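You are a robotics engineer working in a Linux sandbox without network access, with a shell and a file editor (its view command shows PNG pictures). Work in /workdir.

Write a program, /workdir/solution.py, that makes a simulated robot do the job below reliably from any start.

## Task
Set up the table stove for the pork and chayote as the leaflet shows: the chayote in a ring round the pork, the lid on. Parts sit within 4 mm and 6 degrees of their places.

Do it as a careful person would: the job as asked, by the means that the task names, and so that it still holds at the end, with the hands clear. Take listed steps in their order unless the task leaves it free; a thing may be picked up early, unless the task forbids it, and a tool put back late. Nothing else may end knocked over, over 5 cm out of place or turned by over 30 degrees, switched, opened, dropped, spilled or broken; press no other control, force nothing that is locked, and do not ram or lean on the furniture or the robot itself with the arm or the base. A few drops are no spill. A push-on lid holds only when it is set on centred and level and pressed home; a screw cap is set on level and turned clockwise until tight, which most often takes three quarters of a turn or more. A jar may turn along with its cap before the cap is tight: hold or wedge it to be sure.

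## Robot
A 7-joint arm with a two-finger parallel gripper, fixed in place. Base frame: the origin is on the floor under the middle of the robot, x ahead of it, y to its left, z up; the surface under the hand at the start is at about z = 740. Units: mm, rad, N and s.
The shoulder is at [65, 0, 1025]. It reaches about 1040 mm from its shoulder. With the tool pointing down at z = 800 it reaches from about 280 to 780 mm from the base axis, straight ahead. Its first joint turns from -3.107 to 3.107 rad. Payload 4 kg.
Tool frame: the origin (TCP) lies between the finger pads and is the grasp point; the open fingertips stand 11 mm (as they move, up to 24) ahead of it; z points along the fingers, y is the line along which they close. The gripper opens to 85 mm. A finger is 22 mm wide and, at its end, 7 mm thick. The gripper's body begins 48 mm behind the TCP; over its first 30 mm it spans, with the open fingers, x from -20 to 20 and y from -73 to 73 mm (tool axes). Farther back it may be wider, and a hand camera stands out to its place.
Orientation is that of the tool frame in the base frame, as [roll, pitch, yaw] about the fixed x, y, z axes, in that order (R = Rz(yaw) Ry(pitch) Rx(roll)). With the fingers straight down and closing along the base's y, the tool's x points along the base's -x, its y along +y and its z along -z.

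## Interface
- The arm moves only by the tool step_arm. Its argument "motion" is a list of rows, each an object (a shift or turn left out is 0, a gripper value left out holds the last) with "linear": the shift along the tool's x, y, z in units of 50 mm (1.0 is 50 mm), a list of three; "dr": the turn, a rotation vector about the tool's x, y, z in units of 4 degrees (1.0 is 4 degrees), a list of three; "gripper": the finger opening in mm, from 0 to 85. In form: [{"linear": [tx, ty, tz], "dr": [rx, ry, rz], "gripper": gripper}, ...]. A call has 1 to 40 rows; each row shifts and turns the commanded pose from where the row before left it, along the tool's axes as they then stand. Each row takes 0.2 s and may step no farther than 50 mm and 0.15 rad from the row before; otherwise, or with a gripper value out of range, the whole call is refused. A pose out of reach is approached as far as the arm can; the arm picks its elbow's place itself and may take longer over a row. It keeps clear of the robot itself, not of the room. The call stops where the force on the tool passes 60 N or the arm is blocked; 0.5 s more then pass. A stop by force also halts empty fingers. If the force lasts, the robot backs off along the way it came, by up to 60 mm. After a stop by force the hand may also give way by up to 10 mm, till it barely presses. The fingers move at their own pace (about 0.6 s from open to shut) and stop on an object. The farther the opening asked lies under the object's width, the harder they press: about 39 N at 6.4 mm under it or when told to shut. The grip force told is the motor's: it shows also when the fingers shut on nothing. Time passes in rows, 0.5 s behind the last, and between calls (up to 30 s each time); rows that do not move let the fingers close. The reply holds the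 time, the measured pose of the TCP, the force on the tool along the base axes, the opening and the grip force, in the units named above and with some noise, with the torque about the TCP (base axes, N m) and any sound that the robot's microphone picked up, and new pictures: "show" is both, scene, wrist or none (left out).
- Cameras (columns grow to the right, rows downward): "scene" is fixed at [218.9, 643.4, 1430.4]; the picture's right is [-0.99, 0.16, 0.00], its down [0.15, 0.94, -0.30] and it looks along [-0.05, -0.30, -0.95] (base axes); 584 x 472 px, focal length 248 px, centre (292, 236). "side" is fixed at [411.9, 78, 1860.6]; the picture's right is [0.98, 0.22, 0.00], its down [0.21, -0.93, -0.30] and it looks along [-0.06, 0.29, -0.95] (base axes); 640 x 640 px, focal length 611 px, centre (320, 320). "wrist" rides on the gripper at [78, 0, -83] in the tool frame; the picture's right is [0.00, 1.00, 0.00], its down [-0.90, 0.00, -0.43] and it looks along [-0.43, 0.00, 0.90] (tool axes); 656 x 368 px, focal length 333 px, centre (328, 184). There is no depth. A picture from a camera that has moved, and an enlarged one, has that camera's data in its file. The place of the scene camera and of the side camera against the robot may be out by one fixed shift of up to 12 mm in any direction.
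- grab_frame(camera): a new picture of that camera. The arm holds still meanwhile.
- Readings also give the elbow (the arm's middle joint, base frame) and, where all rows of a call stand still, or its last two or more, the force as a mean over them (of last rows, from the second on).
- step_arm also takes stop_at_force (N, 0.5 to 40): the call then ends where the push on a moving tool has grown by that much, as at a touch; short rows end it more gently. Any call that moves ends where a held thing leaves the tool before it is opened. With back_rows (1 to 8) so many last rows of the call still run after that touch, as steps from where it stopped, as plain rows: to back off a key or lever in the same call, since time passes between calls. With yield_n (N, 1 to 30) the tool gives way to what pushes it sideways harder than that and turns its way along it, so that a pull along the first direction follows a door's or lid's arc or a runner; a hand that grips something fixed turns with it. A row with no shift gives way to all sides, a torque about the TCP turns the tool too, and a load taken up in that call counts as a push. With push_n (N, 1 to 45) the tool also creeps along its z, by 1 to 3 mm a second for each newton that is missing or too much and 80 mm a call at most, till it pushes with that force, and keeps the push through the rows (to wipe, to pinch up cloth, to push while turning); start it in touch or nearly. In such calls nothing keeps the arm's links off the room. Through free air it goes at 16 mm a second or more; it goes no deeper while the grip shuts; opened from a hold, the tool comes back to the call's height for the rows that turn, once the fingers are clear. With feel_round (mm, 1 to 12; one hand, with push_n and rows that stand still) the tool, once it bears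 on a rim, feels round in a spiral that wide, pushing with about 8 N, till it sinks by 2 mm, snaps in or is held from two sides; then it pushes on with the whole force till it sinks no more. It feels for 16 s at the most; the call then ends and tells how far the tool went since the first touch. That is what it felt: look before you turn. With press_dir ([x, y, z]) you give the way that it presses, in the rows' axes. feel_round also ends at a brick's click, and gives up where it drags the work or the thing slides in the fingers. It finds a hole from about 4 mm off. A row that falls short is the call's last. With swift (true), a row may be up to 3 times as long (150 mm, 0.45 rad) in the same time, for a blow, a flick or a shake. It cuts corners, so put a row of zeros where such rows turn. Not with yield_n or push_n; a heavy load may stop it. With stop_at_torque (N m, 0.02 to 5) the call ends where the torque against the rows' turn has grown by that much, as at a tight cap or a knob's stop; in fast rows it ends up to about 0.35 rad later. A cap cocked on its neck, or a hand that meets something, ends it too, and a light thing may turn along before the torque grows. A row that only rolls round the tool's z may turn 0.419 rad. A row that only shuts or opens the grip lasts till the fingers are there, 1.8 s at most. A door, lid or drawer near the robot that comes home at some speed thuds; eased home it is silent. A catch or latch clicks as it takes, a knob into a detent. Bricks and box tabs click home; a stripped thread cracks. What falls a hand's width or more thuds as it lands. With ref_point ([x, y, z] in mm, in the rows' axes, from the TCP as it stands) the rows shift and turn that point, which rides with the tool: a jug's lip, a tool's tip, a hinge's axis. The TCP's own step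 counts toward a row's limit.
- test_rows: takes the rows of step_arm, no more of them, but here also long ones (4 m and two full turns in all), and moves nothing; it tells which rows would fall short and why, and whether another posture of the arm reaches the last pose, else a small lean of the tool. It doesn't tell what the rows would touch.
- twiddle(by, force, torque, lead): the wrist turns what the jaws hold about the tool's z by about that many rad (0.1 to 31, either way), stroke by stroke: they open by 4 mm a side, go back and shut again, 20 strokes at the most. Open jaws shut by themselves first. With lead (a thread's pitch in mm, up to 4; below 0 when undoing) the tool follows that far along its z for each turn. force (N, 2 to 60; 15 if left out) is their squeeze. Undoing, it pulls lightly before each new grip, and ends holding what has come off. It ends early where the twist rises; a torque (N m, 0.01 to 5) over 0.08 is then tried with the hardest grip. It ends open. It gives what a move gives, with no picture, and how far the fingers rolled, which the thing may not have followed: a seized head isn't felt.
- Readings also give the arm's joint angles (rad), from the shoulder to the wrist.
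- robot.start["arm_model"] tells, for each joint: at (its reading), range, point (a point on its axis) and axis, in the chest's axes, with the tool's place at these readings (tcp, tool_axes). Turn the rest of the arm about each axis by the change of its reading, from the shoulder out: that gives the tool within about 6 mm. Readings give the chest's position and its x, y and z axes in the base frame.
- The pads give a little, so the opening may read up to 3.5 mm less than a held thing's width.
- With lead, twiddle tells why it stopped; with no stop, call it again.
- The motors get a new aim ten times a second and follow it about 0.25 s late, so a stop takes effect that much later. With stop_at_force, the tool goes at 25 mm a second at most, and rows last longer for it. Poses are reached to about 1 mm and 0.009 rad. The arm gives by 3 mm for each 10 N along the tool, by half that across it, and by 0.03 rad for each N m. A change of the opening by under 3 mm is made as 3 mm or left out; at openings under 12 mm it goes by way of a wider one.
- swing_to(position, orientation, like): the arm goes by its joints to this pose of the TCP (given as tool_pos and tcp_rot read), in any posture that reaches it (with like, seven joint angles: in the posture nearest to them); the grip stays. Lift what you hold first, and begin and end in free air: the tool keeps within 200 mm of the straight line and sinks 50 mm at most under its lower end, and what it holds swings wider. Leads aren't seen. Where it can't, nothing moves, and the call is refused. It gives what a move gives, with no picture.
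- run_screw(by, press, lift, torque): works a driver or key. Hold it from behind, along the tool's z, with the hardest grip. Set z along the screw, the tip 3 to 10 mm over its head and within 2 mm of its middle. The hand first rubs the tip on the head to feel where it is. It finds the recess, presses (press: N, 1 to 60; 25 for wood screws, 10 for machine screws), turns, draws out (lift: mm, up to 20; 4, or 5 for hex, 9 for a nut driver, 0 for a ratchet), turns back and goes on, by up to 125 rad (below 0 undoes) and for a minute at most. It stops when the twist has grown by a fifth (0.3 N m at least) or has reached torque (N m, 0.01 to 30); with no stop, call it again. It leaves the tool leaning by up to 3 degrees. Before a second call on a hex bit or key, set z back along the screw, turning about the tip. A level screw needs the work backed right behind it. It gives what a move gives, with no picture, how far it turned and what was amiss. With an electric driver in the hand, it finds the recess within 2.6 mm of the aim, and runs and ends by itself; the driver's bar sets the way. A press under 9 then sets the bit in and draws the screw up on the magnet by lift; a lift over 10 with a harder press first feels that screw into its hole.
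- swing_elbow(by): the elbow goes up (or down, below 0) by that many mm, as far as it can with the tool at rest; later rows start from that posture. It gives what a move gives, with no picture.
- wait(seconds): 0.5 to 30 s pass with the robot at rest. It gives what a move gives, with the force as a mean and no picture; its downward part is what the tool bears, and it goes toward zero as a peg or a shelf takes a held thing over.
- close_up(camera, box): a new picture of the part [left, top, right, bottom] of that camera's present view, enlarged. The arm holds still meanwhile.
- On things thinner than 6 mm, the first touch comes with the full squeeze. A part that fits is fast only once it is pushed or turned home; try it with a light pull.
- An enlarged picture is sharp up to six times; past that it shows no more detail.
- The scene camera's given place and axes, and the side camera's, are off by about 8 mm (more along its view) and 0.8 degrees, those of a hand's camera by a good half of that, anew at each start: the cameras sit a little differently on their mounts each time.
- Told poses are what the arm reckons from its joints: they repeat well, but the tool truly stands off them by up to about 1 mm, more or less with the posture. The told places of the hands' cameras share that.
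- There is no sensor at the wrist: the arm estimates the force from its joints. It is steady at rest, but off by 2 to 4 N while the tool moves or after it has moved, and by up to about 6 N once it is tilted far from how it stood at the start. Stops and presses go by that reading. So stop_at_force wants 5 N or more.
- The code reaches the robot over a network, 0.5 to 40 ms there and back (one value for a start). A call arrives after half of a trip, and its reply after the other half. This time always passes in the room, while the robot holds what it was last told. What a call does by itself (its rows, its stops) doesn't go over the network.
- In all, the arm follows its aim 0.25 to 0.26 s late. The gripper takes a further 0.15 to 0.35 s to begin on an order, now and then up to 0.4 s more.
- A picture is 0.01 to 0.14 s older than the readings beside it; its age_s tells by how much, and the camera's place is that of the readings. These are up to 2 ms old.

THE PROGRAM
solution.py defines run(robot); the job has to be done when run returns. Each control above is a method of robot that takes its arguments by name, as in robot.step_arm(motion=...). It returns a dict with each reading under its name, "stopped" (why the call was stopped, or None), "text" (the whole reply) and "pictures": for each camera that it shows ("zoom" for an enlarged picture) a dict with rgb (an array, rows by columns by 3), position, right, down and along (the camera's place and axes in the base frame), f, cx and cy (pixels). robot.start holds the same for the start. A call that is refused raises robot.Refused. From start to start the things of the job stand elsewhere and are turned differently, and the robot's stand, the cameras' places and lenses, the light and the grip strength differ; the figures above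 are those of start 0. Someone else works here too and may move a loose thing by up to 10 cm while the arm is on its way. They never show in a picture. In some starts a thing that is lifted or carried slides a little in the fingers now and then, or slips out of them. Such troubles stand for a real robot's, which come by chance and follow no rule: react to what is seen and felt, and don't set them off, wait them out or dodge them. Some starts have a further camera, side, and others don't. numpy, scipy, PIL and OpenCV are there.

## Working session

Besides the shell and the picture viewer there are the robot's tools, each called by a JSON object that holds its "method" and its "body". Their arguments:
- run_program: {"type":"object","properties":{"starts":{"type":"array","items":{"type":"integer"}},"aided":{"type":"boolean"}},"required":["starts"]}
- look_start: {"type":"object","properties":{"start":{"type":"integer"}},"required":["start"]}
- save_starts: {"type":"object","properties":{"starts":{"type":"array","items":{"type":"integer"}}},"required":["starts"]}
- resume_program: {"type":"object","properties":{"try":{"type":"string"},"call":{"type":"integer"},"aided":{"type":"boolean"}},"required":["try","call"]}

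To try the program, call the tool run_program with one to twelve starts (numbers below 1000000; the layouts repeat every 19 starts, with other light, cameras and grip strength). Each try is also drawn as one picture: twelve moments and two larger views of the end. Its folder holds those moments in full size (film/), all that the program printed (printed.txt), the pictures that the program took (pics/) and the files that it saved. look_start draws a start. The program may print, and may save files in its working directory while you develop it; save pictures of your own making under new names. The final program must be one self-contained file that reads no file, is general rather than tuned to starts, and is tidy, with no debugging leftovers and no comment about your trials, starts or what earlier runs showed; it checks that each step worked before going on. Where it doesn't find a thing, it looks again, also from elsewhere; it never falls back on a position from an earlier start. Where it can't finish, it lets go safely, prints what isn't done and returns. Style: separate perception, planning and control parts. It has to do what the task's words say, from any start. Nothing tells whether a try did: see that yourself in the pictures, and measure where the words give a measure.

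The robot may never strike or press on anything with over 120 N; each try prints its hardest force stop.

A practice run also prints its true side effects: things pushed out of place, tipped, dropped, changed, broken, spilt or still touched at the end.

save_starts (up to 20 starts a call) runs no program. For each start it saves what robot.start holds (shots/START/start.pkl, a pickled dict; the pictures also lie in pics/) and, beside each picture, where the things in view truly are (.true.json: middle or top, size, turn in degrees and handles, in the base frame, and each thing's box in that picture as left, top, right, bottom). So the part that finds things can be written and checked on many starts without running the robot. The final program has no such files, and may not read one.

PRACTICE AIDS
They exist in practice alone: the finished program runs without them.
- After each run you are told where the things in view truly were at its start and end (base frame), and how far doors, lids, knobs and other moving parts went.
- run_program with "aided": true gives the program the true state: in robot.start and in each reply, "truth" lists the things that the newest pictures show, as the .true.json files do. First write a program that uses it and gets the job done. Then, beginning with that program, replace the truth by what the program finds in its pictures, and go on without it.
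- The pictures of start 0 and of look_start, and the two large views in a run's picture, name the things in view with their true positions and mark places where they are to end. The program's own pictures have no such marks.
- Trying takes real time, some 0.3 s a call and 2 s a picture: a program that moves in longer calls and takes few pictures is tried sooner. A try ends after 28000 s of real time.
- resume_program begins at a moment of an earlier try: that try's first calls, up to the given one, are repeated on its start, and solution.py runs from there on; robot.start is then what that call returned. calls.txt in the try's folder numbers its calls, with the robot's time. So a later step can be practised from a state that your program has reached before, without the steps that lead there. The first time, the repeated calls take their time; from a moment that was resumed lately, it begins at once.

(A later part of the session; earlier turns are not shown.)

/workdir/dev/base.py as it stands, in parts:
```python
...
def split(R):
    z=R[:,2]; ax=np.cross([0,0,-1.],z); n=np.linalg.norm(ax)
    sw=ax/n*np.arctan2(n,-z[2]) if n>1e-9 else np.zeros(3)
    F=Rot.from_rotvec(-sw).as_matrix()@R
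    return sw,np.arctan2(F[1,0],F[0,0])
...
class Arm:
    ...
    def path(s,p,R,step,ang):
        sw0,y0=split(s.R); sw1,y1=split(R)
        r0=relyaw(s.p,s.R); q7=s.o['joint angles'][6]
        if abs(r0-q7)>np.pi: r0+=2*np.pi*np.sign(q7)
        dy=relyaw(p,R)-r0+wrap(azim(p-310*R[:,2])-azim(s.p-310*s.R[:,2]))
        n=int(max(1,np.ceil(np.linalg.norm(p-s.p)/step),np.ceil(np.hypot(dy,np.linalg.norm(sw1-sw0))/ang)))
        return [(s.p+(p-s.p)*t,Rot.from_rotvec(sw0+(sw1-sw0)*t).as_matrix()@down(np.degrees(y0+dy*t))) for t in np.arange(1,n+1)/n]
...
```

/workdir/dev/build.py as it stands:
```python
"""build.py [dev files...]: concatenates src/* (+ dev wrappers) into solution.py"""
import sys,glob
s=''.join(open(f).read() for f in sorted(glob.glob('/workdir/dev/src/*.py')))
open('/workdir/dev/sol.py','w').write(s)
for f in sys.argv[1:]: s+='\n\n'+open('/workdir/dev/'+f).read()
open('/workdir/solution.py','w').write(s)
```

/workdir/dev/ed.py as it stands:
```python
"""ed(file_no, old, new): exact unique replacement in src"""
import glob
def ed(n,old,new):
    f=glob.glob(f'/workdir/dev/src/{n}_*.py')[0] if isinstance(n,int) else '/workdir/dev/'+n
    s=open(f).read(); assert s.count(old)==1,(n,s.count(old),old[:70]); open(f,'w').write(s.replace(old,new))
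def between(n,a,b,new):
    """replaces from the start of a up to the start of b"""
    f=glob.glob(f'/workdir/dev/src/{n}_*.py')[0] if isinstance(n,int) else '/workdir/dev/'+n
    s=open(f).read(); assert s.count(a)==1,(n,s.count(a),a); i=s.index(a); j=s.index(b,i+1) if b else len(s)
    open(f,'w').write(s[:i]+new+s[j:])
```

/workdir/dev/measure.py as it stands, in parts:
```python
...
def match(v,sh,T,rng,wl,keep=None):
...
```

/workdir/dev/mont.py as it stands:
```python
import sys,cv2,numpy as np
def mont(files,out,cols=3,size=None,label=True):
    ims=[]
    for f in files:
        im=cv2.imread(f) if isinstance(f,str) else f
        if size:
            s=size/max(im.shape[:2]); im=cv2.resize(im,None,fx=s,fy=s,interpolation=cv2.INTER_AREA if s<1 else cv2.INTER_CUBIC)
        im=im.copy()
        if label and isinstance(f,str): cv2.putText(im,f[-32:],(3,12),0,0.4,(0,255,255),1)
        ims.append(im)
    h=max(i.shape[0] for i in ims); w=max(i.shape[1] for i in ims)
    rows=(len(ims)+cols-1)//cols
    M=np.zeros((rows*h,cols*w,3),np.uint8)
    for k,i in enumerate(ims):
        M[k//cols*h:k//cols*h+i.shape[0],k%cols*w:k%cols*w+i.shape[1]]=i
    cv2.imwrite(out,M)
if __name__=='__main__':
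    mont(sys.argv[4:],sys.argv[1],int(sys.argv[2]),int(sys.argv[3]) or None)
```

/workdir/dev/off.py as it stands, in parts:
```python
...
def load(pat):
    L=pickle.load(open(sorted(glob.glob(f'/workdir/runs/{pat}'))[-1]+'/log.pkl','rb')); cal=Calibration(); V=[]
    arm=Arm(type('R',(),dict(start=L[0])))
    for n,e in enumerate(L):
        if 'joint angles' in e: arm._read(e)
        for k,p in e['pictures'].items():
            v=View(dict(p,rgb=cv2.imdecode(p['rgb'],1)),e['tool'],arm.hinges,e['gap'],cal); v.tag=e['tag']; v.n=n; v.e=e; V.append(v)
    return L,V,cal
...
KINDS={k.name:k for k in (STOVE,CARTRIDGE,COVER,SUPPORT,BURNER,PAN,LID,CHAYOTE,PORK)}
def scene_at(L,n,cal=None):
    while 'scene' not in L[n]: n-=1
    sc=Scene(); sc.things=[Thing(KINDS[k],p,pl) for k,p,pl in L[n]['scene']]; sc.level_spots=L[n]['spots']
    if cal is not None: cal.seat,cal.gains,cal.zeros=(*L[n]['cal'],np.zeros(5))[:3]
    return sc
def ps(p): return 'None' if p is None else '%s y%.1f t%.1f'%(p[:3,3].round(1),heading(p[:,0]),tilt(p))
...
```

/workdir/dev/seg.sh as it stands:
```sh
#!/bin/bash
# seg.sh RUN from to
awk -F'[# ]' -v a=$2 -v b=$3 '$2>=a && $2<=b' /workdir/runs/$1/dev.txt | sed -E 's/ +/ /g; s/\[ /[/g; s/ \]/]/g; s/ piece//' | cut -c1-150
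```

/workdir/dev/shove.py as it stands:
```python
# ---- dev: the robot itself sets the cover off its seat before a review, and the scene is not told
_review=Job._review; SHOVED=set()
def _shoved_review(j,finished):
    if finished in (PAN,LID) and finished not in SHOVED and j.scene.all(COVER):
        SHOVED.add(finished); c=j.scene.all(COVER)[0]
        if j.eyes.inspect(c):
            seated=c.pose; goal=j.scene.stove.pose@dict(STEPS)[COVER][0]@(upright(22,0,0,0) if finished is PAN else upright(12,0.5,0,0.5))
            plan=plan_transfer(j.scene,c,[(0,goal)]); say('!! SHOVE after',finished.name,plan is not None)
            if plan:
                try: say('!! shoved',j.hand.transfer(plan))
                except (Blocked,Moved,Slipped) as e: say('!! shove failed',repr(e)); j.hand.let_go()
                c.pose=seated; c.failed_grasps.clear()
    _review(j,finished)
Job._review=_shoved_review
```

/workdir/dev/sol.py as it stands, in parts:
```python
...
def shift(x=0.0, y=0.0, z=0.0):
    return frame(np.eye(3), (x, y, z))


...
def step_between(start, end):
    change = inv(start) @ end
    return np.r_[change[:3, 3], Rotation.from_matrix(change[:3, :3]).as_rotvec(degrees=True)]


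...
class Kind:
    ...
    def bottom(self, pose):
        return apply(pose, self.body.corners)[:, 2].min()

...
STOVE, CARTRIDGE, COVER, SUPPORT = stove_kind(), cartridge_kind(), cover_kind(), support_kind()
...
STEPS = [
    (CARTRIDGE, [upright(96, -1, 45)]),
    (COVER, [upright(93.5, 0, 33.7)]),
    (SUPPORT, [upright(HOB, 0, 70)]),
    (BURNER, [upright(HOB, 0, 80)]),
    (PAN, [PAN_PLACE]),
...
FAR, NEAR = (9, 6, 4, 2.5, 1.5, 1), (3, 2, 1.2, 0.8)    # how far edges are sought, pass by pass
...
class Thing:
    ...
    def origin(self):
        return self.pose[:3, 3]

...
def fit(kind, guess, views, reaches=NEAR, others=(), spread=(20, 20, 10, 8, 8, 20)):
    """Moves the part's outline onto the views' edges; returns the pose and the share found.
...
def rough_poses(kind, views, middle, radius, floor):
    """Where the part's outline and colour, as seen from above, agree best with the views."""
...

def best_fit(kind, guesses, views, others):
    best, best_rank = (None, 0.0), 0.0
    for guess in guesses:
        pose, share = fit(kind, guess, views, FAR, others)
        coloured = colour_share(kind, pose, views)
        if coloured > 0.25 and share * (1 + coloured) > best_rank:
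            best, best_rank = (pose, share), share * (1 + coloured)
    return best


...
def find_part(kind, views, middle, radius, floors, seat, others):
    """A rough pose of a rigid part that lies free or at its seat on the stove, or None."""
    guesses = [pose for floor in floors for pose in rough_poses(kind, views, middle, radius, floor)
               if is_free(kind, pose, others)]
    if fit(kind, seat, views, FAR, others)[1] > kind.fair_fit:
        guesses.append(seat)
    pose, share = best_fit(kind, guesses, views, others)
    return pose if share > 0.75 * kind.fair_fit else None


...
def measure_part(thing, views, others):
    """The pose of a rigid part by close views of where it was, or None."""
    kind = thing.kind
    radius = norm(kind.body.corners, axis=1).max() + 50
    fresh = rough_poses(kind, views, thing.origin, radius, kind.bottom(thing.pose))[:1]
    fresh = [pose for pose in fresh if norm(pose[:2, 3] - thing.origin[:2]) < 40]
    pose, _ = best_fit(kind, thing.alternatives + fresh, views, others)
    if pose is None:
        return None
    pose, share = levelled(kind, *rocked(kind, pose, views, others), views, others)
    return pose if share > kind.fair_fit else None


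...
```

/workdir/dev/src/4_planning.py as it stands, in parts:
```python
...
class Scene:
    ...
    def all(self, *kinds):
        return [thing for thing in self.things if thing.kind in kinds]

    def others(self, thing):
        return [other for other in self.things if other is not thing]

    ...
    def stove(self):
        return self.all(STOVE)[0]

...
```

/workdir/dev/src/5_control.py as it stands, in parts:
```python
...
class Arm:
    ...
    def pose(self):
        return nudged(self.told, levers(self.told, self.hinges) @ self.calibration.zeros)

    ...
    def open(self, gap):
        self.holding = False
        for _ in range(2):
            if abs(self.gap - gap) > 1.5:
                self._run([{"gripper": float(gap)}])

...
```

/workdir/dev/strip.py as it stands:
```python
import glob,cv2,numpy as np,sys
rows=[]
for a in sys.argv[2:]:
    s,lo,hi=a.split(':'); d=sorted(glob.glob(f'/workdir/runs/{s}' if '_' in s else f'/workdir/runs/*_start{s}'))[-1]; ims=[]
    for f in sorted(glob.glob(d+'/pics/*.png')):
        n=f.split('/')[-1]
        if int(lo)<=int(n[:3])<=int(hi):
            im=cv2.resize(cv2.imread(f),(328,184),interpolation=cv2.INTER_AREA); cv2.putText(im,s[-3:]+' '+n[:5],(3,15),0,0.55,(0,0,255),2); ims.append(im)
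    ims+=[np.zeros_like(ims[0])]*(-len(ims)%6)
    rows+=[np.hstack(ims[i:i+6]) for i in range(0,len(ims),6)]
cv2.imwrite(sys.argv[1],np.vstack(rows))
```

```bash
cd /workdir/dev; cat > d3.py <<'E'
from off import *
for r,n in (('041_start122',672),('041_start136',751),('039_start136',282),('040_start110',879),('040_start110',277),('040_start121',231)):
    L=pickle.load(open(f'/workdir/runs/{r}/log.pkl','rb'))
    for e in L[n-1:n+1]: print(r,e['t'],np.round(e['tool_pos'],1),e['ft_force'],e['finger_gap'],e['gripper_force'],[l for l in e['text'].splitlines() if 'sound' in l.lower() or 'thud' in l or 'click' in l])
    for e in L[n-2:n+8]:
        for t in e.get('truth') or []:
            if t['name']=='cartridge cover' and n not in (277,231): print('    ',e['call'],t['centre'],t['yaw'],t['tilt'])
E
python d3.py; python strip.py /tmp/a.png 041_start122:668:682
```

```text
041_start122 1382.9 [531.8 498.8 847.5] [-1.5, -0.9, 1.1] 49.9 23.2 []
041_start122 1384.0 [531.4 498.6 869.3] [-0.8, -0.8, -1.2] 38.4 1.6 []
     grab_frame [517.0, 510.0, 806.0] -39.0 0
     step_arm [517.0, 510.0, 806.0] -39.0 0
     step_arm [518.0, 509.0, 806.0] -39.0 0
     step_arm [518.0, 509.0, 806.0] -39.0 0
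     step_arm [518.0, 509.0, 806.0] -39.0 0
     step_arm [518.0, 509.0, 806.0] -39.0 0
     step_arm [518.0, 509.0, 806.0] -39.0 0
     grab_frame [518.0, 509.0, 806.0] -39.0 0
     step_arm [518.0, 509.0, 806.0] -39.0 0
     grab_frame [518.0, 509.0, 806.0] -39.0 0
041_start136 1604.7 [575.7 -14.2 847.6] [-0.8, -0.2, -0.2] 50.0 35.9 []
041_start136 1605.9 [576.3 -14.2 869.7] [-0.8, -0.3, 0.4] 39.2 0.0 []
     grab_frame [576.0, 6.0, 806.0] -90.0 0
     step_arm [576.0, 6.0, 806.0] -90.0 0
     step_arm [575.0, 5.0, 806.0] -90.0 0
     step_arm [575.0, 5.0, 806.0] -90.0 0
     step_arm [575.0, 5.0, 806.0] -90.0 0
     step_arm [575.0, 5.0, 806.0] -90.0 0
     step_arm [575.0, 5.0, 806.0] -90.0 0
     grab_frame [575.0, 5.0, 806.0] -90.0 0
     step_arm [575.0, 5.0, 806.0] -90.0 0
     grab_frame [575.0, 5.0, 806.0] -90.0 0
039_start136 589.5 [575.9  -1.8 848.1] [-0.7, 0.5, 0.2] 50.0 35.8 []
039_start136 590.9 [575.7 -20.2 883.6] [0.2, 1.0, -1.3] 18.0 3.3 []
     grab_frame [575.0, 18.0, 806.0] -90.0 0
     step_arm [576.0, 18.0, 806.0] -90.0 0
     step_arm [575.0, 17.0, 806.0] -90.0 0
     step_arm [575.0, 17.0, 806.0] -90.0 0
     step_arm [575.0, 17.0, 806.0] -90.0 0
     step_arm [575.0, 17.0, 806.0] -90.0 0
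     swing_to [575.0, 17.0, 806.0] -90.0 0
     close_up [575.0, 17.0, 806.0] -90.0 0
     step_arm [575.0, 17.0, 806.0] -90.0 0
     close_up [575.0, 17.0, 806.0] -90.0 0
040_start110 1725.7 [556.8 -62.3 846.6] [1.6, -1.5, -1.6] 50.0 45.4 []
040_start110 1727.7 [ 555.7 -109.5  902.2] [0.8, -0.5, -1.9] 39.3 0.2 []
     grab_frame [557.0, -44.0, 806.0] -92.0 0
     step_arm [557.0, -44.0, 806.0] -92.0 0
     step_arm [533.0, -230.0, 785.0] 88.0 166
     step_arm [530.0, -238.0, 778.0] 78.0 167
     step_arm [530.0, -238.0, 778.0] 78.0 167
     step_arm [530.0, -238.0, 778.0] 78.0 167
     close_up [530.0, -238.0, 778.0] 78.0 167
     step_arm [530.0, -238.0, 778.0] 78.0 167
     close_up [530.0, -238.0, 778.0] 78.0 167
     step_arm [530.0, -238.0, 778.0] 78.0 167
040_start110 523.4 [508.6 488.4 808. ] [1.9, 0.1, -0.8] 2.7 40.5 []
040_start110 525.3 [506.2 492.  863.4] [-0.3, -1.1, -1.6] 0.0 35.1 []
040_start121 472.2 [816.4 162.4 778.4] [-1.7, 0.1, 0.5] 54.8 23.6 []
040_start121 473.7 [813.6 160.9 815.9] [-0.8, -0.5, -0.2] 6.0 3.0 []
```

View /tmp/a.png

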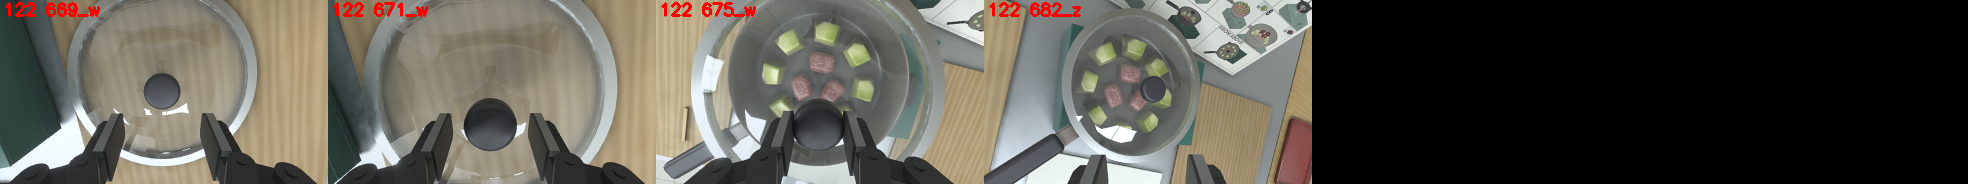

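```bash
cd /workdir/dev; cat > /tmp/e.py <<'E'
import sys; sys.path.insert(0,'/workdir/dev')
from ed import *
ed(3,'''    if fit(kind, seat, views, FAR, others)[1] > kind.fair_fit:
        guesses.append(seat)
''','''    guesses += [pose for pose in [seat] + poses_near(kind, seat, views)
                if fit(kind, pose, views, FAR, others)[1] > kind.fair_fit]
''')
ed(3,'''lies free or at its seat''','''lies free or near its seat''')
ed(3,'''def best_fit(kind''','''def poses_near(kind, pose, views):
    """Rough poses that are a short slide from the given one."""
    radius = norm(kind.body.corners, axis=1).max() + 50
    found = rough_poses(kind, views, pose[:3, 3], radius, kind.bottom(pose))
    return [other for other in found if norm(other[:2, 3] - pose[:2, 3]) < 40]


def best_fit(kind''')
ed(3,'''    radius = norm(kind.body.corners, axis=1).max() + 50
    fresh = rough_poses(kind, views, thing.origin, radius, kind.bottom(thing.pose))[:1]
    fresh = [pose for pose in fresh if norm(pose[:2, 3] - thing.origin[:2]) < 40]
''','''    fresh = poses_near(kind, thing.pose, views)[:1]
''')
E
cp -r src src_041; python /tmp/e.py; python build.py logwrap.py trace.py shove.py
cat > d4.py <<'E'
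from off import *
for r,n in (('041_start122',675),('041_start136',754),('040_start110',887),('040_start108',652),('019_start55',137)):
    L,V,cal=load(r); sc=scene_at(L,n,cal); vs=[v for v in V if v.n>n and v.tag=='search'][:3]
    oth=[t for t in sc.things if t.kind is not COVER]; seat=sc.stove.pose@dict(STEPS)[COVER][0]
    print(r)
    for dx in (0,-15,-25):
        g=seat@shift(dx)
        print('  ',dx,[(step_between(seat,p)[[0,1,5]].round().tolist(),round(float(fit(COVER,p,vs,FAR,oth)[1]),2)) for p in [g]+poses_near(COVER,g,vs)])
    p=find_part(COVER,vs,seat[:3,3],330,sc.table+np.array([10,80,117]),seat,oth); print('   ->',None if p is None else step_between(seat,p))
E
python d4.py
```

```text
041_start122
   0 [([-0.0, 0.0, 0.0], 0.42), ([13.0, 2.0, -1.0], 0.91)]
   -15 [([-15.0, 0.0, 0.0], 0.32), ([13.0, 3.0, -1.0], 0.91)]
   -25 [([-25.0, 0.0, 0.0], 0.37), ([13.0, -0.0, -1.0], 0.91)]
   -> [12.6  0.6  1.  -0.4  0.1  0.3]
041_start136
   0 [([0.0, 0.0, -0.0], 0.44), ([13.0, -0.0, 2.0], 0.95)]
   -15 [([-15.0, 0.0, -0.0], 0.35), ([13.0, -0.0, 2.0], 0.95)]
   -25 [([-25.0, -0.0, -0.0], 0.39), ([15.0, -0.0, 2.0], 0.95)]
   -> [13.   0.5  0.8 -0.1  0.1  0.5]
040_start110
   0 [([-0.0, -0.0, -0.0], 0.36), ([-2.0, -4.0, -0.0], 0.34)]
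   -15 [([-15.0, 0.0, -0.0], 0.37), ([-2.0, -3.0, -0.0], 0.33)]
   -25 [([-25.0, -0.0, -0.0], 0.33), ([-3.0, -3.0, -0.0], 0.34)]
   -> None
040_start108
   0 [([0.0, 0.0, -0.0], 0.77), ([2.0, 1.0, 0.0], 0.77)]
   -15 [([-15.0, 0.0, -0.0], 0.41), ([2.0, -1.0, 0.0], 0.77)]
   -25 [([-25.0, 0.0, -0.0], 0.37), ([3.0, 1.0, 0.0], 0.77)]
   -> [ 1.2  0.4 -0.1 -0.2  0.1  0.1]
019_start55
   0 [([-0.0, 0.0, 0.0], 0.24), ([34.0, 2.0, -98.0], 0.48), ([-23.0, -4.0, -2.0], 0.33)]
   -15 [([-15.0, -0.0, 0.0], 0.4)]
   -25 [([-25.0, 0.0, 0.0], 0.33)]
   -> [ 75.  -38.9  -6.1  10.7  -4.5  -6.4]
```

```bash
cd /workdir/dev; ./seg.sh 019_start55 130 152 | grep -v stands | head; cat > d5.py <<'E'
from off import *
import re,sys
from multiprocessing import Pool
def one(d):
    r=d.split('/')[-1]; L,V,cal=load(r); out=[]; k=0
    for l in open(d+'/dev.txt'):
        m=re.match(r'#(\d+) +(!! )?inspect (LOST )?([a-z ]+?) \[[\d, ]*\] \[([^\]]*)\]',l)
        if not m or 'piece' in m[4]: continue
        n=int(m[1]); vs=[v for v in V if v.n<=n and v.tag=='inspect'][-3:]
        if vs[-1].n!=n: continue
        s=vs[0].n-1; sc=scene_at(L,s,cal); ts=sc.all(KINDS[m[4]])
        if not ts: continue
        p=measure_part(ts[0],vs,sc.others(ts[0])); k+=1
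        if (p is None)!=bool(m[3]) or (p is not None and norm(p[:3,3]-np.array(m[5].split(),float))>0.7): out.append('%s now %s'%(l.strip()[:70],ps(p)))
    return r,k,out
with Pool(4) as P:
    for r in P.map(one,sorted(glob.glob('/workdir/runs/039*')+glob.glob('/workdir/runs/04[01]*'))): print(*r)
E
OMP_NUM_THREADS=1 timeout 550 python d5.py
```

```text
#130 glance cartrid 0.93 [-0.8 0.6 -0. 0.3 0.8 -0.3]
#131 close 0.0 -> 13.9 26.2
#133 !! transfer raised Slipped() stopped in row 18: the held thing left the tool; the commanded pose is now the measured one 0.0 20.9
#136 !! search cartridge cover [549.9 -67.6 927.8]
#142 find_part cartridge cover 0.92 [535.7 -73.6 767.1] y-96.7 t11.6 ERR [0.9 -0.1 0.4] yaw 0.3 tilt 12/12
#148 inspect cartridge cover [88] [535.8 -73.8 767.4] y-96.7 t11.7 ERR [1. -0.2 0.7] yaw 0.2 tilt 12/12
#148 TRANSFER cartridge cover cost 1.2/0.0 w 14.0 open 38 lean 12/0 reach 426/532 [19. 0. 77.2] 55.0
#151 glance cartrid 0.93 [0.1 -0.3 0. 0.6 -0. -0.]
039_start105 25 []
039_start108 25 []
039_start112 25 []
039_start122 27 []
039_start129 25 []
039_start136 25 []
040_start108 34 []
040_start110 33 []
040_start116 30 []
040_start121 31 []
041_start110 25 []
041_start122 24 []
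041_start136 26 []
```

{"method": "run_program", "body": {"starts": [122,136,109], "aided": true}}

```text
start 122: the program ran to its end; ended at 1412 s after 713 calls; force stops 0; side effects: none; picture: runs/042_start122/film.png
truly, at the start (base frame, mm): table stove middle [430.0, 571.0, 784.0], turned -39.0 degrees; gas cartridge middle [210.0, 602.0, 773.0], turned -51.0 degrees; cartridge cover middle [620.0, 103.0, 782.0], turned -43.0 degrees; stove pan support middle [469.0, 220.0, 771.0], turned -43.0 degrees; brass burner head middle [810.0, 253.0, 758.0], turned 52.0 degrees; small deep pan middle [55.0, 814.0, 781.0], turned -45.0 degrees; raw chayote piece middle [217.0, 537.0, 764.0], turned 42.0 degrees; raw chayote piece middle [169.0, 494.0, 764.0], turned 50.0 degrees; raw chayote piece middle [249.0, 500.0, 764.0], turned 34.0 degrees; raw chayote piece middle [202.0, 457.0, 764.0], turned 42.0 degrees; raw chayote piece middle [282.0, 464.0, 764.0], turned 50.0 degrees; raw chayote piece middle [234.0, 421.0, 764.0], turned 34.0 degrees; raw chayote piece middle [314.0, 428.0, 764.0], turned 42.0 degrees; raw chayote piece middle [267.0, 385.0, 764.0], turned 49.0 degrees; pork collar piece middle [347.0, 391.0, 759.0], turned 34.0 degrees; pork collar piece middle [336.0, 304.0, 759.0], turned -98.0 degrees
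truly, at the end (base frame, mm): table stove middle [431.0, 571.0, 784.0], turned -39.0 degrees; gas cartridge middle [509.0, 515.0, 785.0], turned 141.0 degrees; cartridge cover middle [508.0, 518.0, 806.0], turned -39.0 degrees; stove pan support middle [397.0, 608.0, 831.0], turned 51.0 degrees; brass burner head middle [396.0, 607.0, 828.0], turned 103.0 degrees; small deep pan middle [328.0, 605.0, 883.0], turned -89.0 degrees; raw chayote piece middle [353.0, 554.0, 871.0], turned -40.0 degrees; raw chayote piece middle [440.0, 658.0, 871.0], turned 138.0 degrees; raw chayote piece middle [404.0, 539.0, 871.0], turned 6.0 degrees; raw chayote piece middle [389.0, 675.0, 871.0], turned -175.0 degrees; raw chayote piece middle [329.0, 600.0, 871.0], turned -84.0 degrees; raw chayote piece middle [463.0, 614.0, 871.0], turned 94.0 degrees; raw chayote piece middle [449.0, 563.0, 871.0], turned 50.0 degrees; raw chayote piece middle [344.0, 649.0, 871.0], turned -132.0 degrees; pork collar piece middle [413.0, 629.0, 866.0], turned 141.0 degrees; pork collar piece middle [406.0, 582.0, 866.0], turned 21.0 degrees

start 136: the program ran to its end; ended at 1500 s after 740 calls; force stops 0; side effects: none; picture: runs/042_start136/film.png
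truly, at the start (base frame, mm): table stove middle [568.0, 111.0, 784.0], turned -90.0 degrees; gas cartridge middle [361.0, 369.0, 783.0], turned -86.0 degrees; cartridge cover middle [451.0, -411.0, 779.0], turned -174.0 degrees; stove pan support middle [355.0, -161.0, 771.0], turned -89.0 degrees; brass burner head middle [587.0, -409.0, 756.0], turned 59.0 degrees; small deep pan middle [469.0, 525.0, 781.0], turned -86.0 degrees; raw chayote piece middle [360.0, 232.0, 764.0], turned 1.0 degrees; raw chayote piece middle [296.0, 231.0, 764.0], turned 9.0 degrees; raw chayote piece middle [382.0, 164.0, 764.0], turned 94.0 degrees; raw chayote piece middle [297.0, 182.0, 764.0], turned 2.0 degrees; raw chayote piece middle [370.0, -51.0, 764.0], turned -170.0 degrees; raw chayote piece middle [298.0, 133.0, 764.0], turned -6.0 degrees; raw chayote piece middle [364.0, 86.0, 764.0], turned 2.0 degrees; raw chayote piece middle [300.0, 84.0, 764.0], turned 9.0 degrees; pork collar piece middle [364.0, 37.0, 759.0], turned -7.0 degrees; pork collar piece middle [300.0, 35.0, 759.0], turned 2.0 degrees
truly, at the end (base frame, mm): table stove middle [568.0, 111.0, 784.0], turned -90.0 degrees; gas cartridge middle [575.0, 16.0, 785.0], turned -90.0 degrees; cartridge cover middle [575.0, 18.0, 806.0], turned -90.0 degrees; stove pan support middle [575.0, 161.0, 831.0], turned 0.0 degrees; brass burner head middle [576.0, 161.0, 828.0], turned 155.0 degrees; small deep pan middle [533.0, 214.0, 883.0], turned -140.0 degrees; raw chayote piece middle [624.0, 209.0, 871.0], turned 134.0 degrees; raw chayote piece middle [576.0, 229.0, 871.0], turned 179.0 degrees; raw chayote piece middle [625.0, 114.0, 871.0], turned 43.0 degrees; raw chayote piece middle [577.0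, 94.0, 871.0], turned -2.0 degrees; raw chayote piece middle [644.0, 162.0, 871.0], turned 90.0 degrees; raw chayote piece middle [529.0, 209.0, 871.0], turned -137.0 degrees; raw chayote piece middle [529.0, 114.0, 871.0], turned -46.0 degrees; raw chayote piece middle [509.0, 161.0, 871.0], turned -93.0 degrees; pork collar piece middle [604.0, 162.0, 866.0], turned 90.0 degrees; pork collar piece middle [563.0, 138.0, 866.0], turned -31.0 degrees

start 109: the program ran to its end; ended at 1623 s after 808 calls; force stops 0; side effects: none; picture: runs/042_start109/film.png
truly, at the start (base frame, mm): table stove middle [420.0, 590.0, 784.0], turned -45.0 degrees; gas cartridge middle [113.0, 614.0, 783.0], turned -43.0 degrees; cartridge cover middle [595.0, 76.0, 780.0], turned -157.0 degrees; stove pan support middle [478.0, 245.0, 771.0], turned -45.0 degrees; brass burner head middle [747.0, 255.0, 758.0], turned 42.0 degrees; small deep pan middle [85.0, 802.0, 781.0], turned -43.0 degrees; raw chayote piece middle [211.0, 533.0, 764.0], turned 45.0 degrees; raw chayote piece middle [166.0, 488.0, 764.0], turned 53.0 degrees; raw chayote piece middle [246.0, 499.0, 764.0], turned 37.0 degrees; raw chayote piece middle [200.0, 453.0, 764.0], turned 45.0 degrees; raw chayote piece middle [280.0, 464.0, 764.0], turned 53.0 degrees; raw chayote piece middle [254.0, 406.0, 764.0], turned -38.0 degrees; raw chayote piece middle [315.0, 429.0, 764.0], turned 45.0 degrees; raw chayote piece middle [346.0, 263.0, 759.0], turned 48.0 degrees; pork collar piece middle [349.0, 394.0, 759.0], turned 37.0 degrees; pork collar piece middle [268.0, 327.0, 755.0], turned 43.0 degrees
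truly, at the end (base frame, mm): table stove middle [420.0, 590.0, 784.0], turned -45.0 degrees; gas cartridge middle [494.0, 527.0, 785.0], turned -45.0 degrees; cartridge cover middle [492.0, 530.0, 806.0], turned -44.0 degrees; stove pan support middle [390.0, 630.0, 831.0], turned 45.0 degrees; brass burner head middle [391.0, 630.0, 828.0], turned 87.0 degrees; small deep pan middle [322.0, 635.0, 883.0], turned -95.0 degrees; raw chayote piece middle [342.0, 677.0, 871.0], turned -137.0 degrees; raw chayote piece middle [437.0, 678.0, 871.0], turned 132.0 degrees; raw chayote piece middle [438.0, 582.0, 871.0], turned 44.0 degrees; raw chayote piece middle [457.0, 631.0, 871.0], turned 91.0 degrees; raw chayote piece middle [391.0, 562.0, 871.0], turned 0.0 degrees; raw chayote piece middle [388.0, 696.0, 871.0], turned 177.0 degrees; raw chayote piece middle [322.0, 629.0, 871.0], turned -90.0 degrees; raw chayote piece middle [343.0, 581.0, 871.0], turned -44.0 degrees; pork collar piece middle [363.0, 636.0, 866.0], turned -105.0 degrees; pork collar piece middle [397.0, 604.0, 866.0], turned 15.0 degrees
```

```bash
cd /workdir/dev; python rep.py 042 | grep -v "^cart\|SHOVE\|shoved True" | cut -c1-120; python build.py; cp ../solution.py final_043.py; cp -r src src_043; python -m pyflakes ../solution.py 2>&1 | head; awk 'length>100' ../solution.py; grep -n "open(\|truth\|pickle\|print(" ../solution.py | grep -v "arm.open"
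```

```text
== 042_start109
#683 !! staged True pork piece [382.8 359.9 758.7] y-0.3 t0.2
#808 END t 1622.9 cpu 231 pics 271
   TRUE worst: idge 2.0/0 over 1.5/1 port 0.5/0 head 1.4/0 pan 1.2/0 yote 2.6/3 pork 1.4/0 | reach events 0
== 042_start122
#711 END t 1411.7 cpu 235 pics 250
   TRUE worst: idge 0.5/180 over 0.4/0 port 0.5/0 head 1.1/0 pan 2.0/0 yote 2.7/3 pork 0.7/0 | reach events 2
== 042_start136
#740 END t 1500.0 cpu 208 pics 253
   TRUE worst: idge 1.4/0 over 0.5/0 port 0.0/0 head 1.0/0 pan 1.9/0 yote 2.3/3 pork 2.2/1 | reach events 0
python3.13: No module named pyflakes
1486:    def open(self, gap):
2035:        print(f"Not done: {', '.join(names)} ({reason}).")
2037:        print("The stove is set up; each part was measured in its place.")
```

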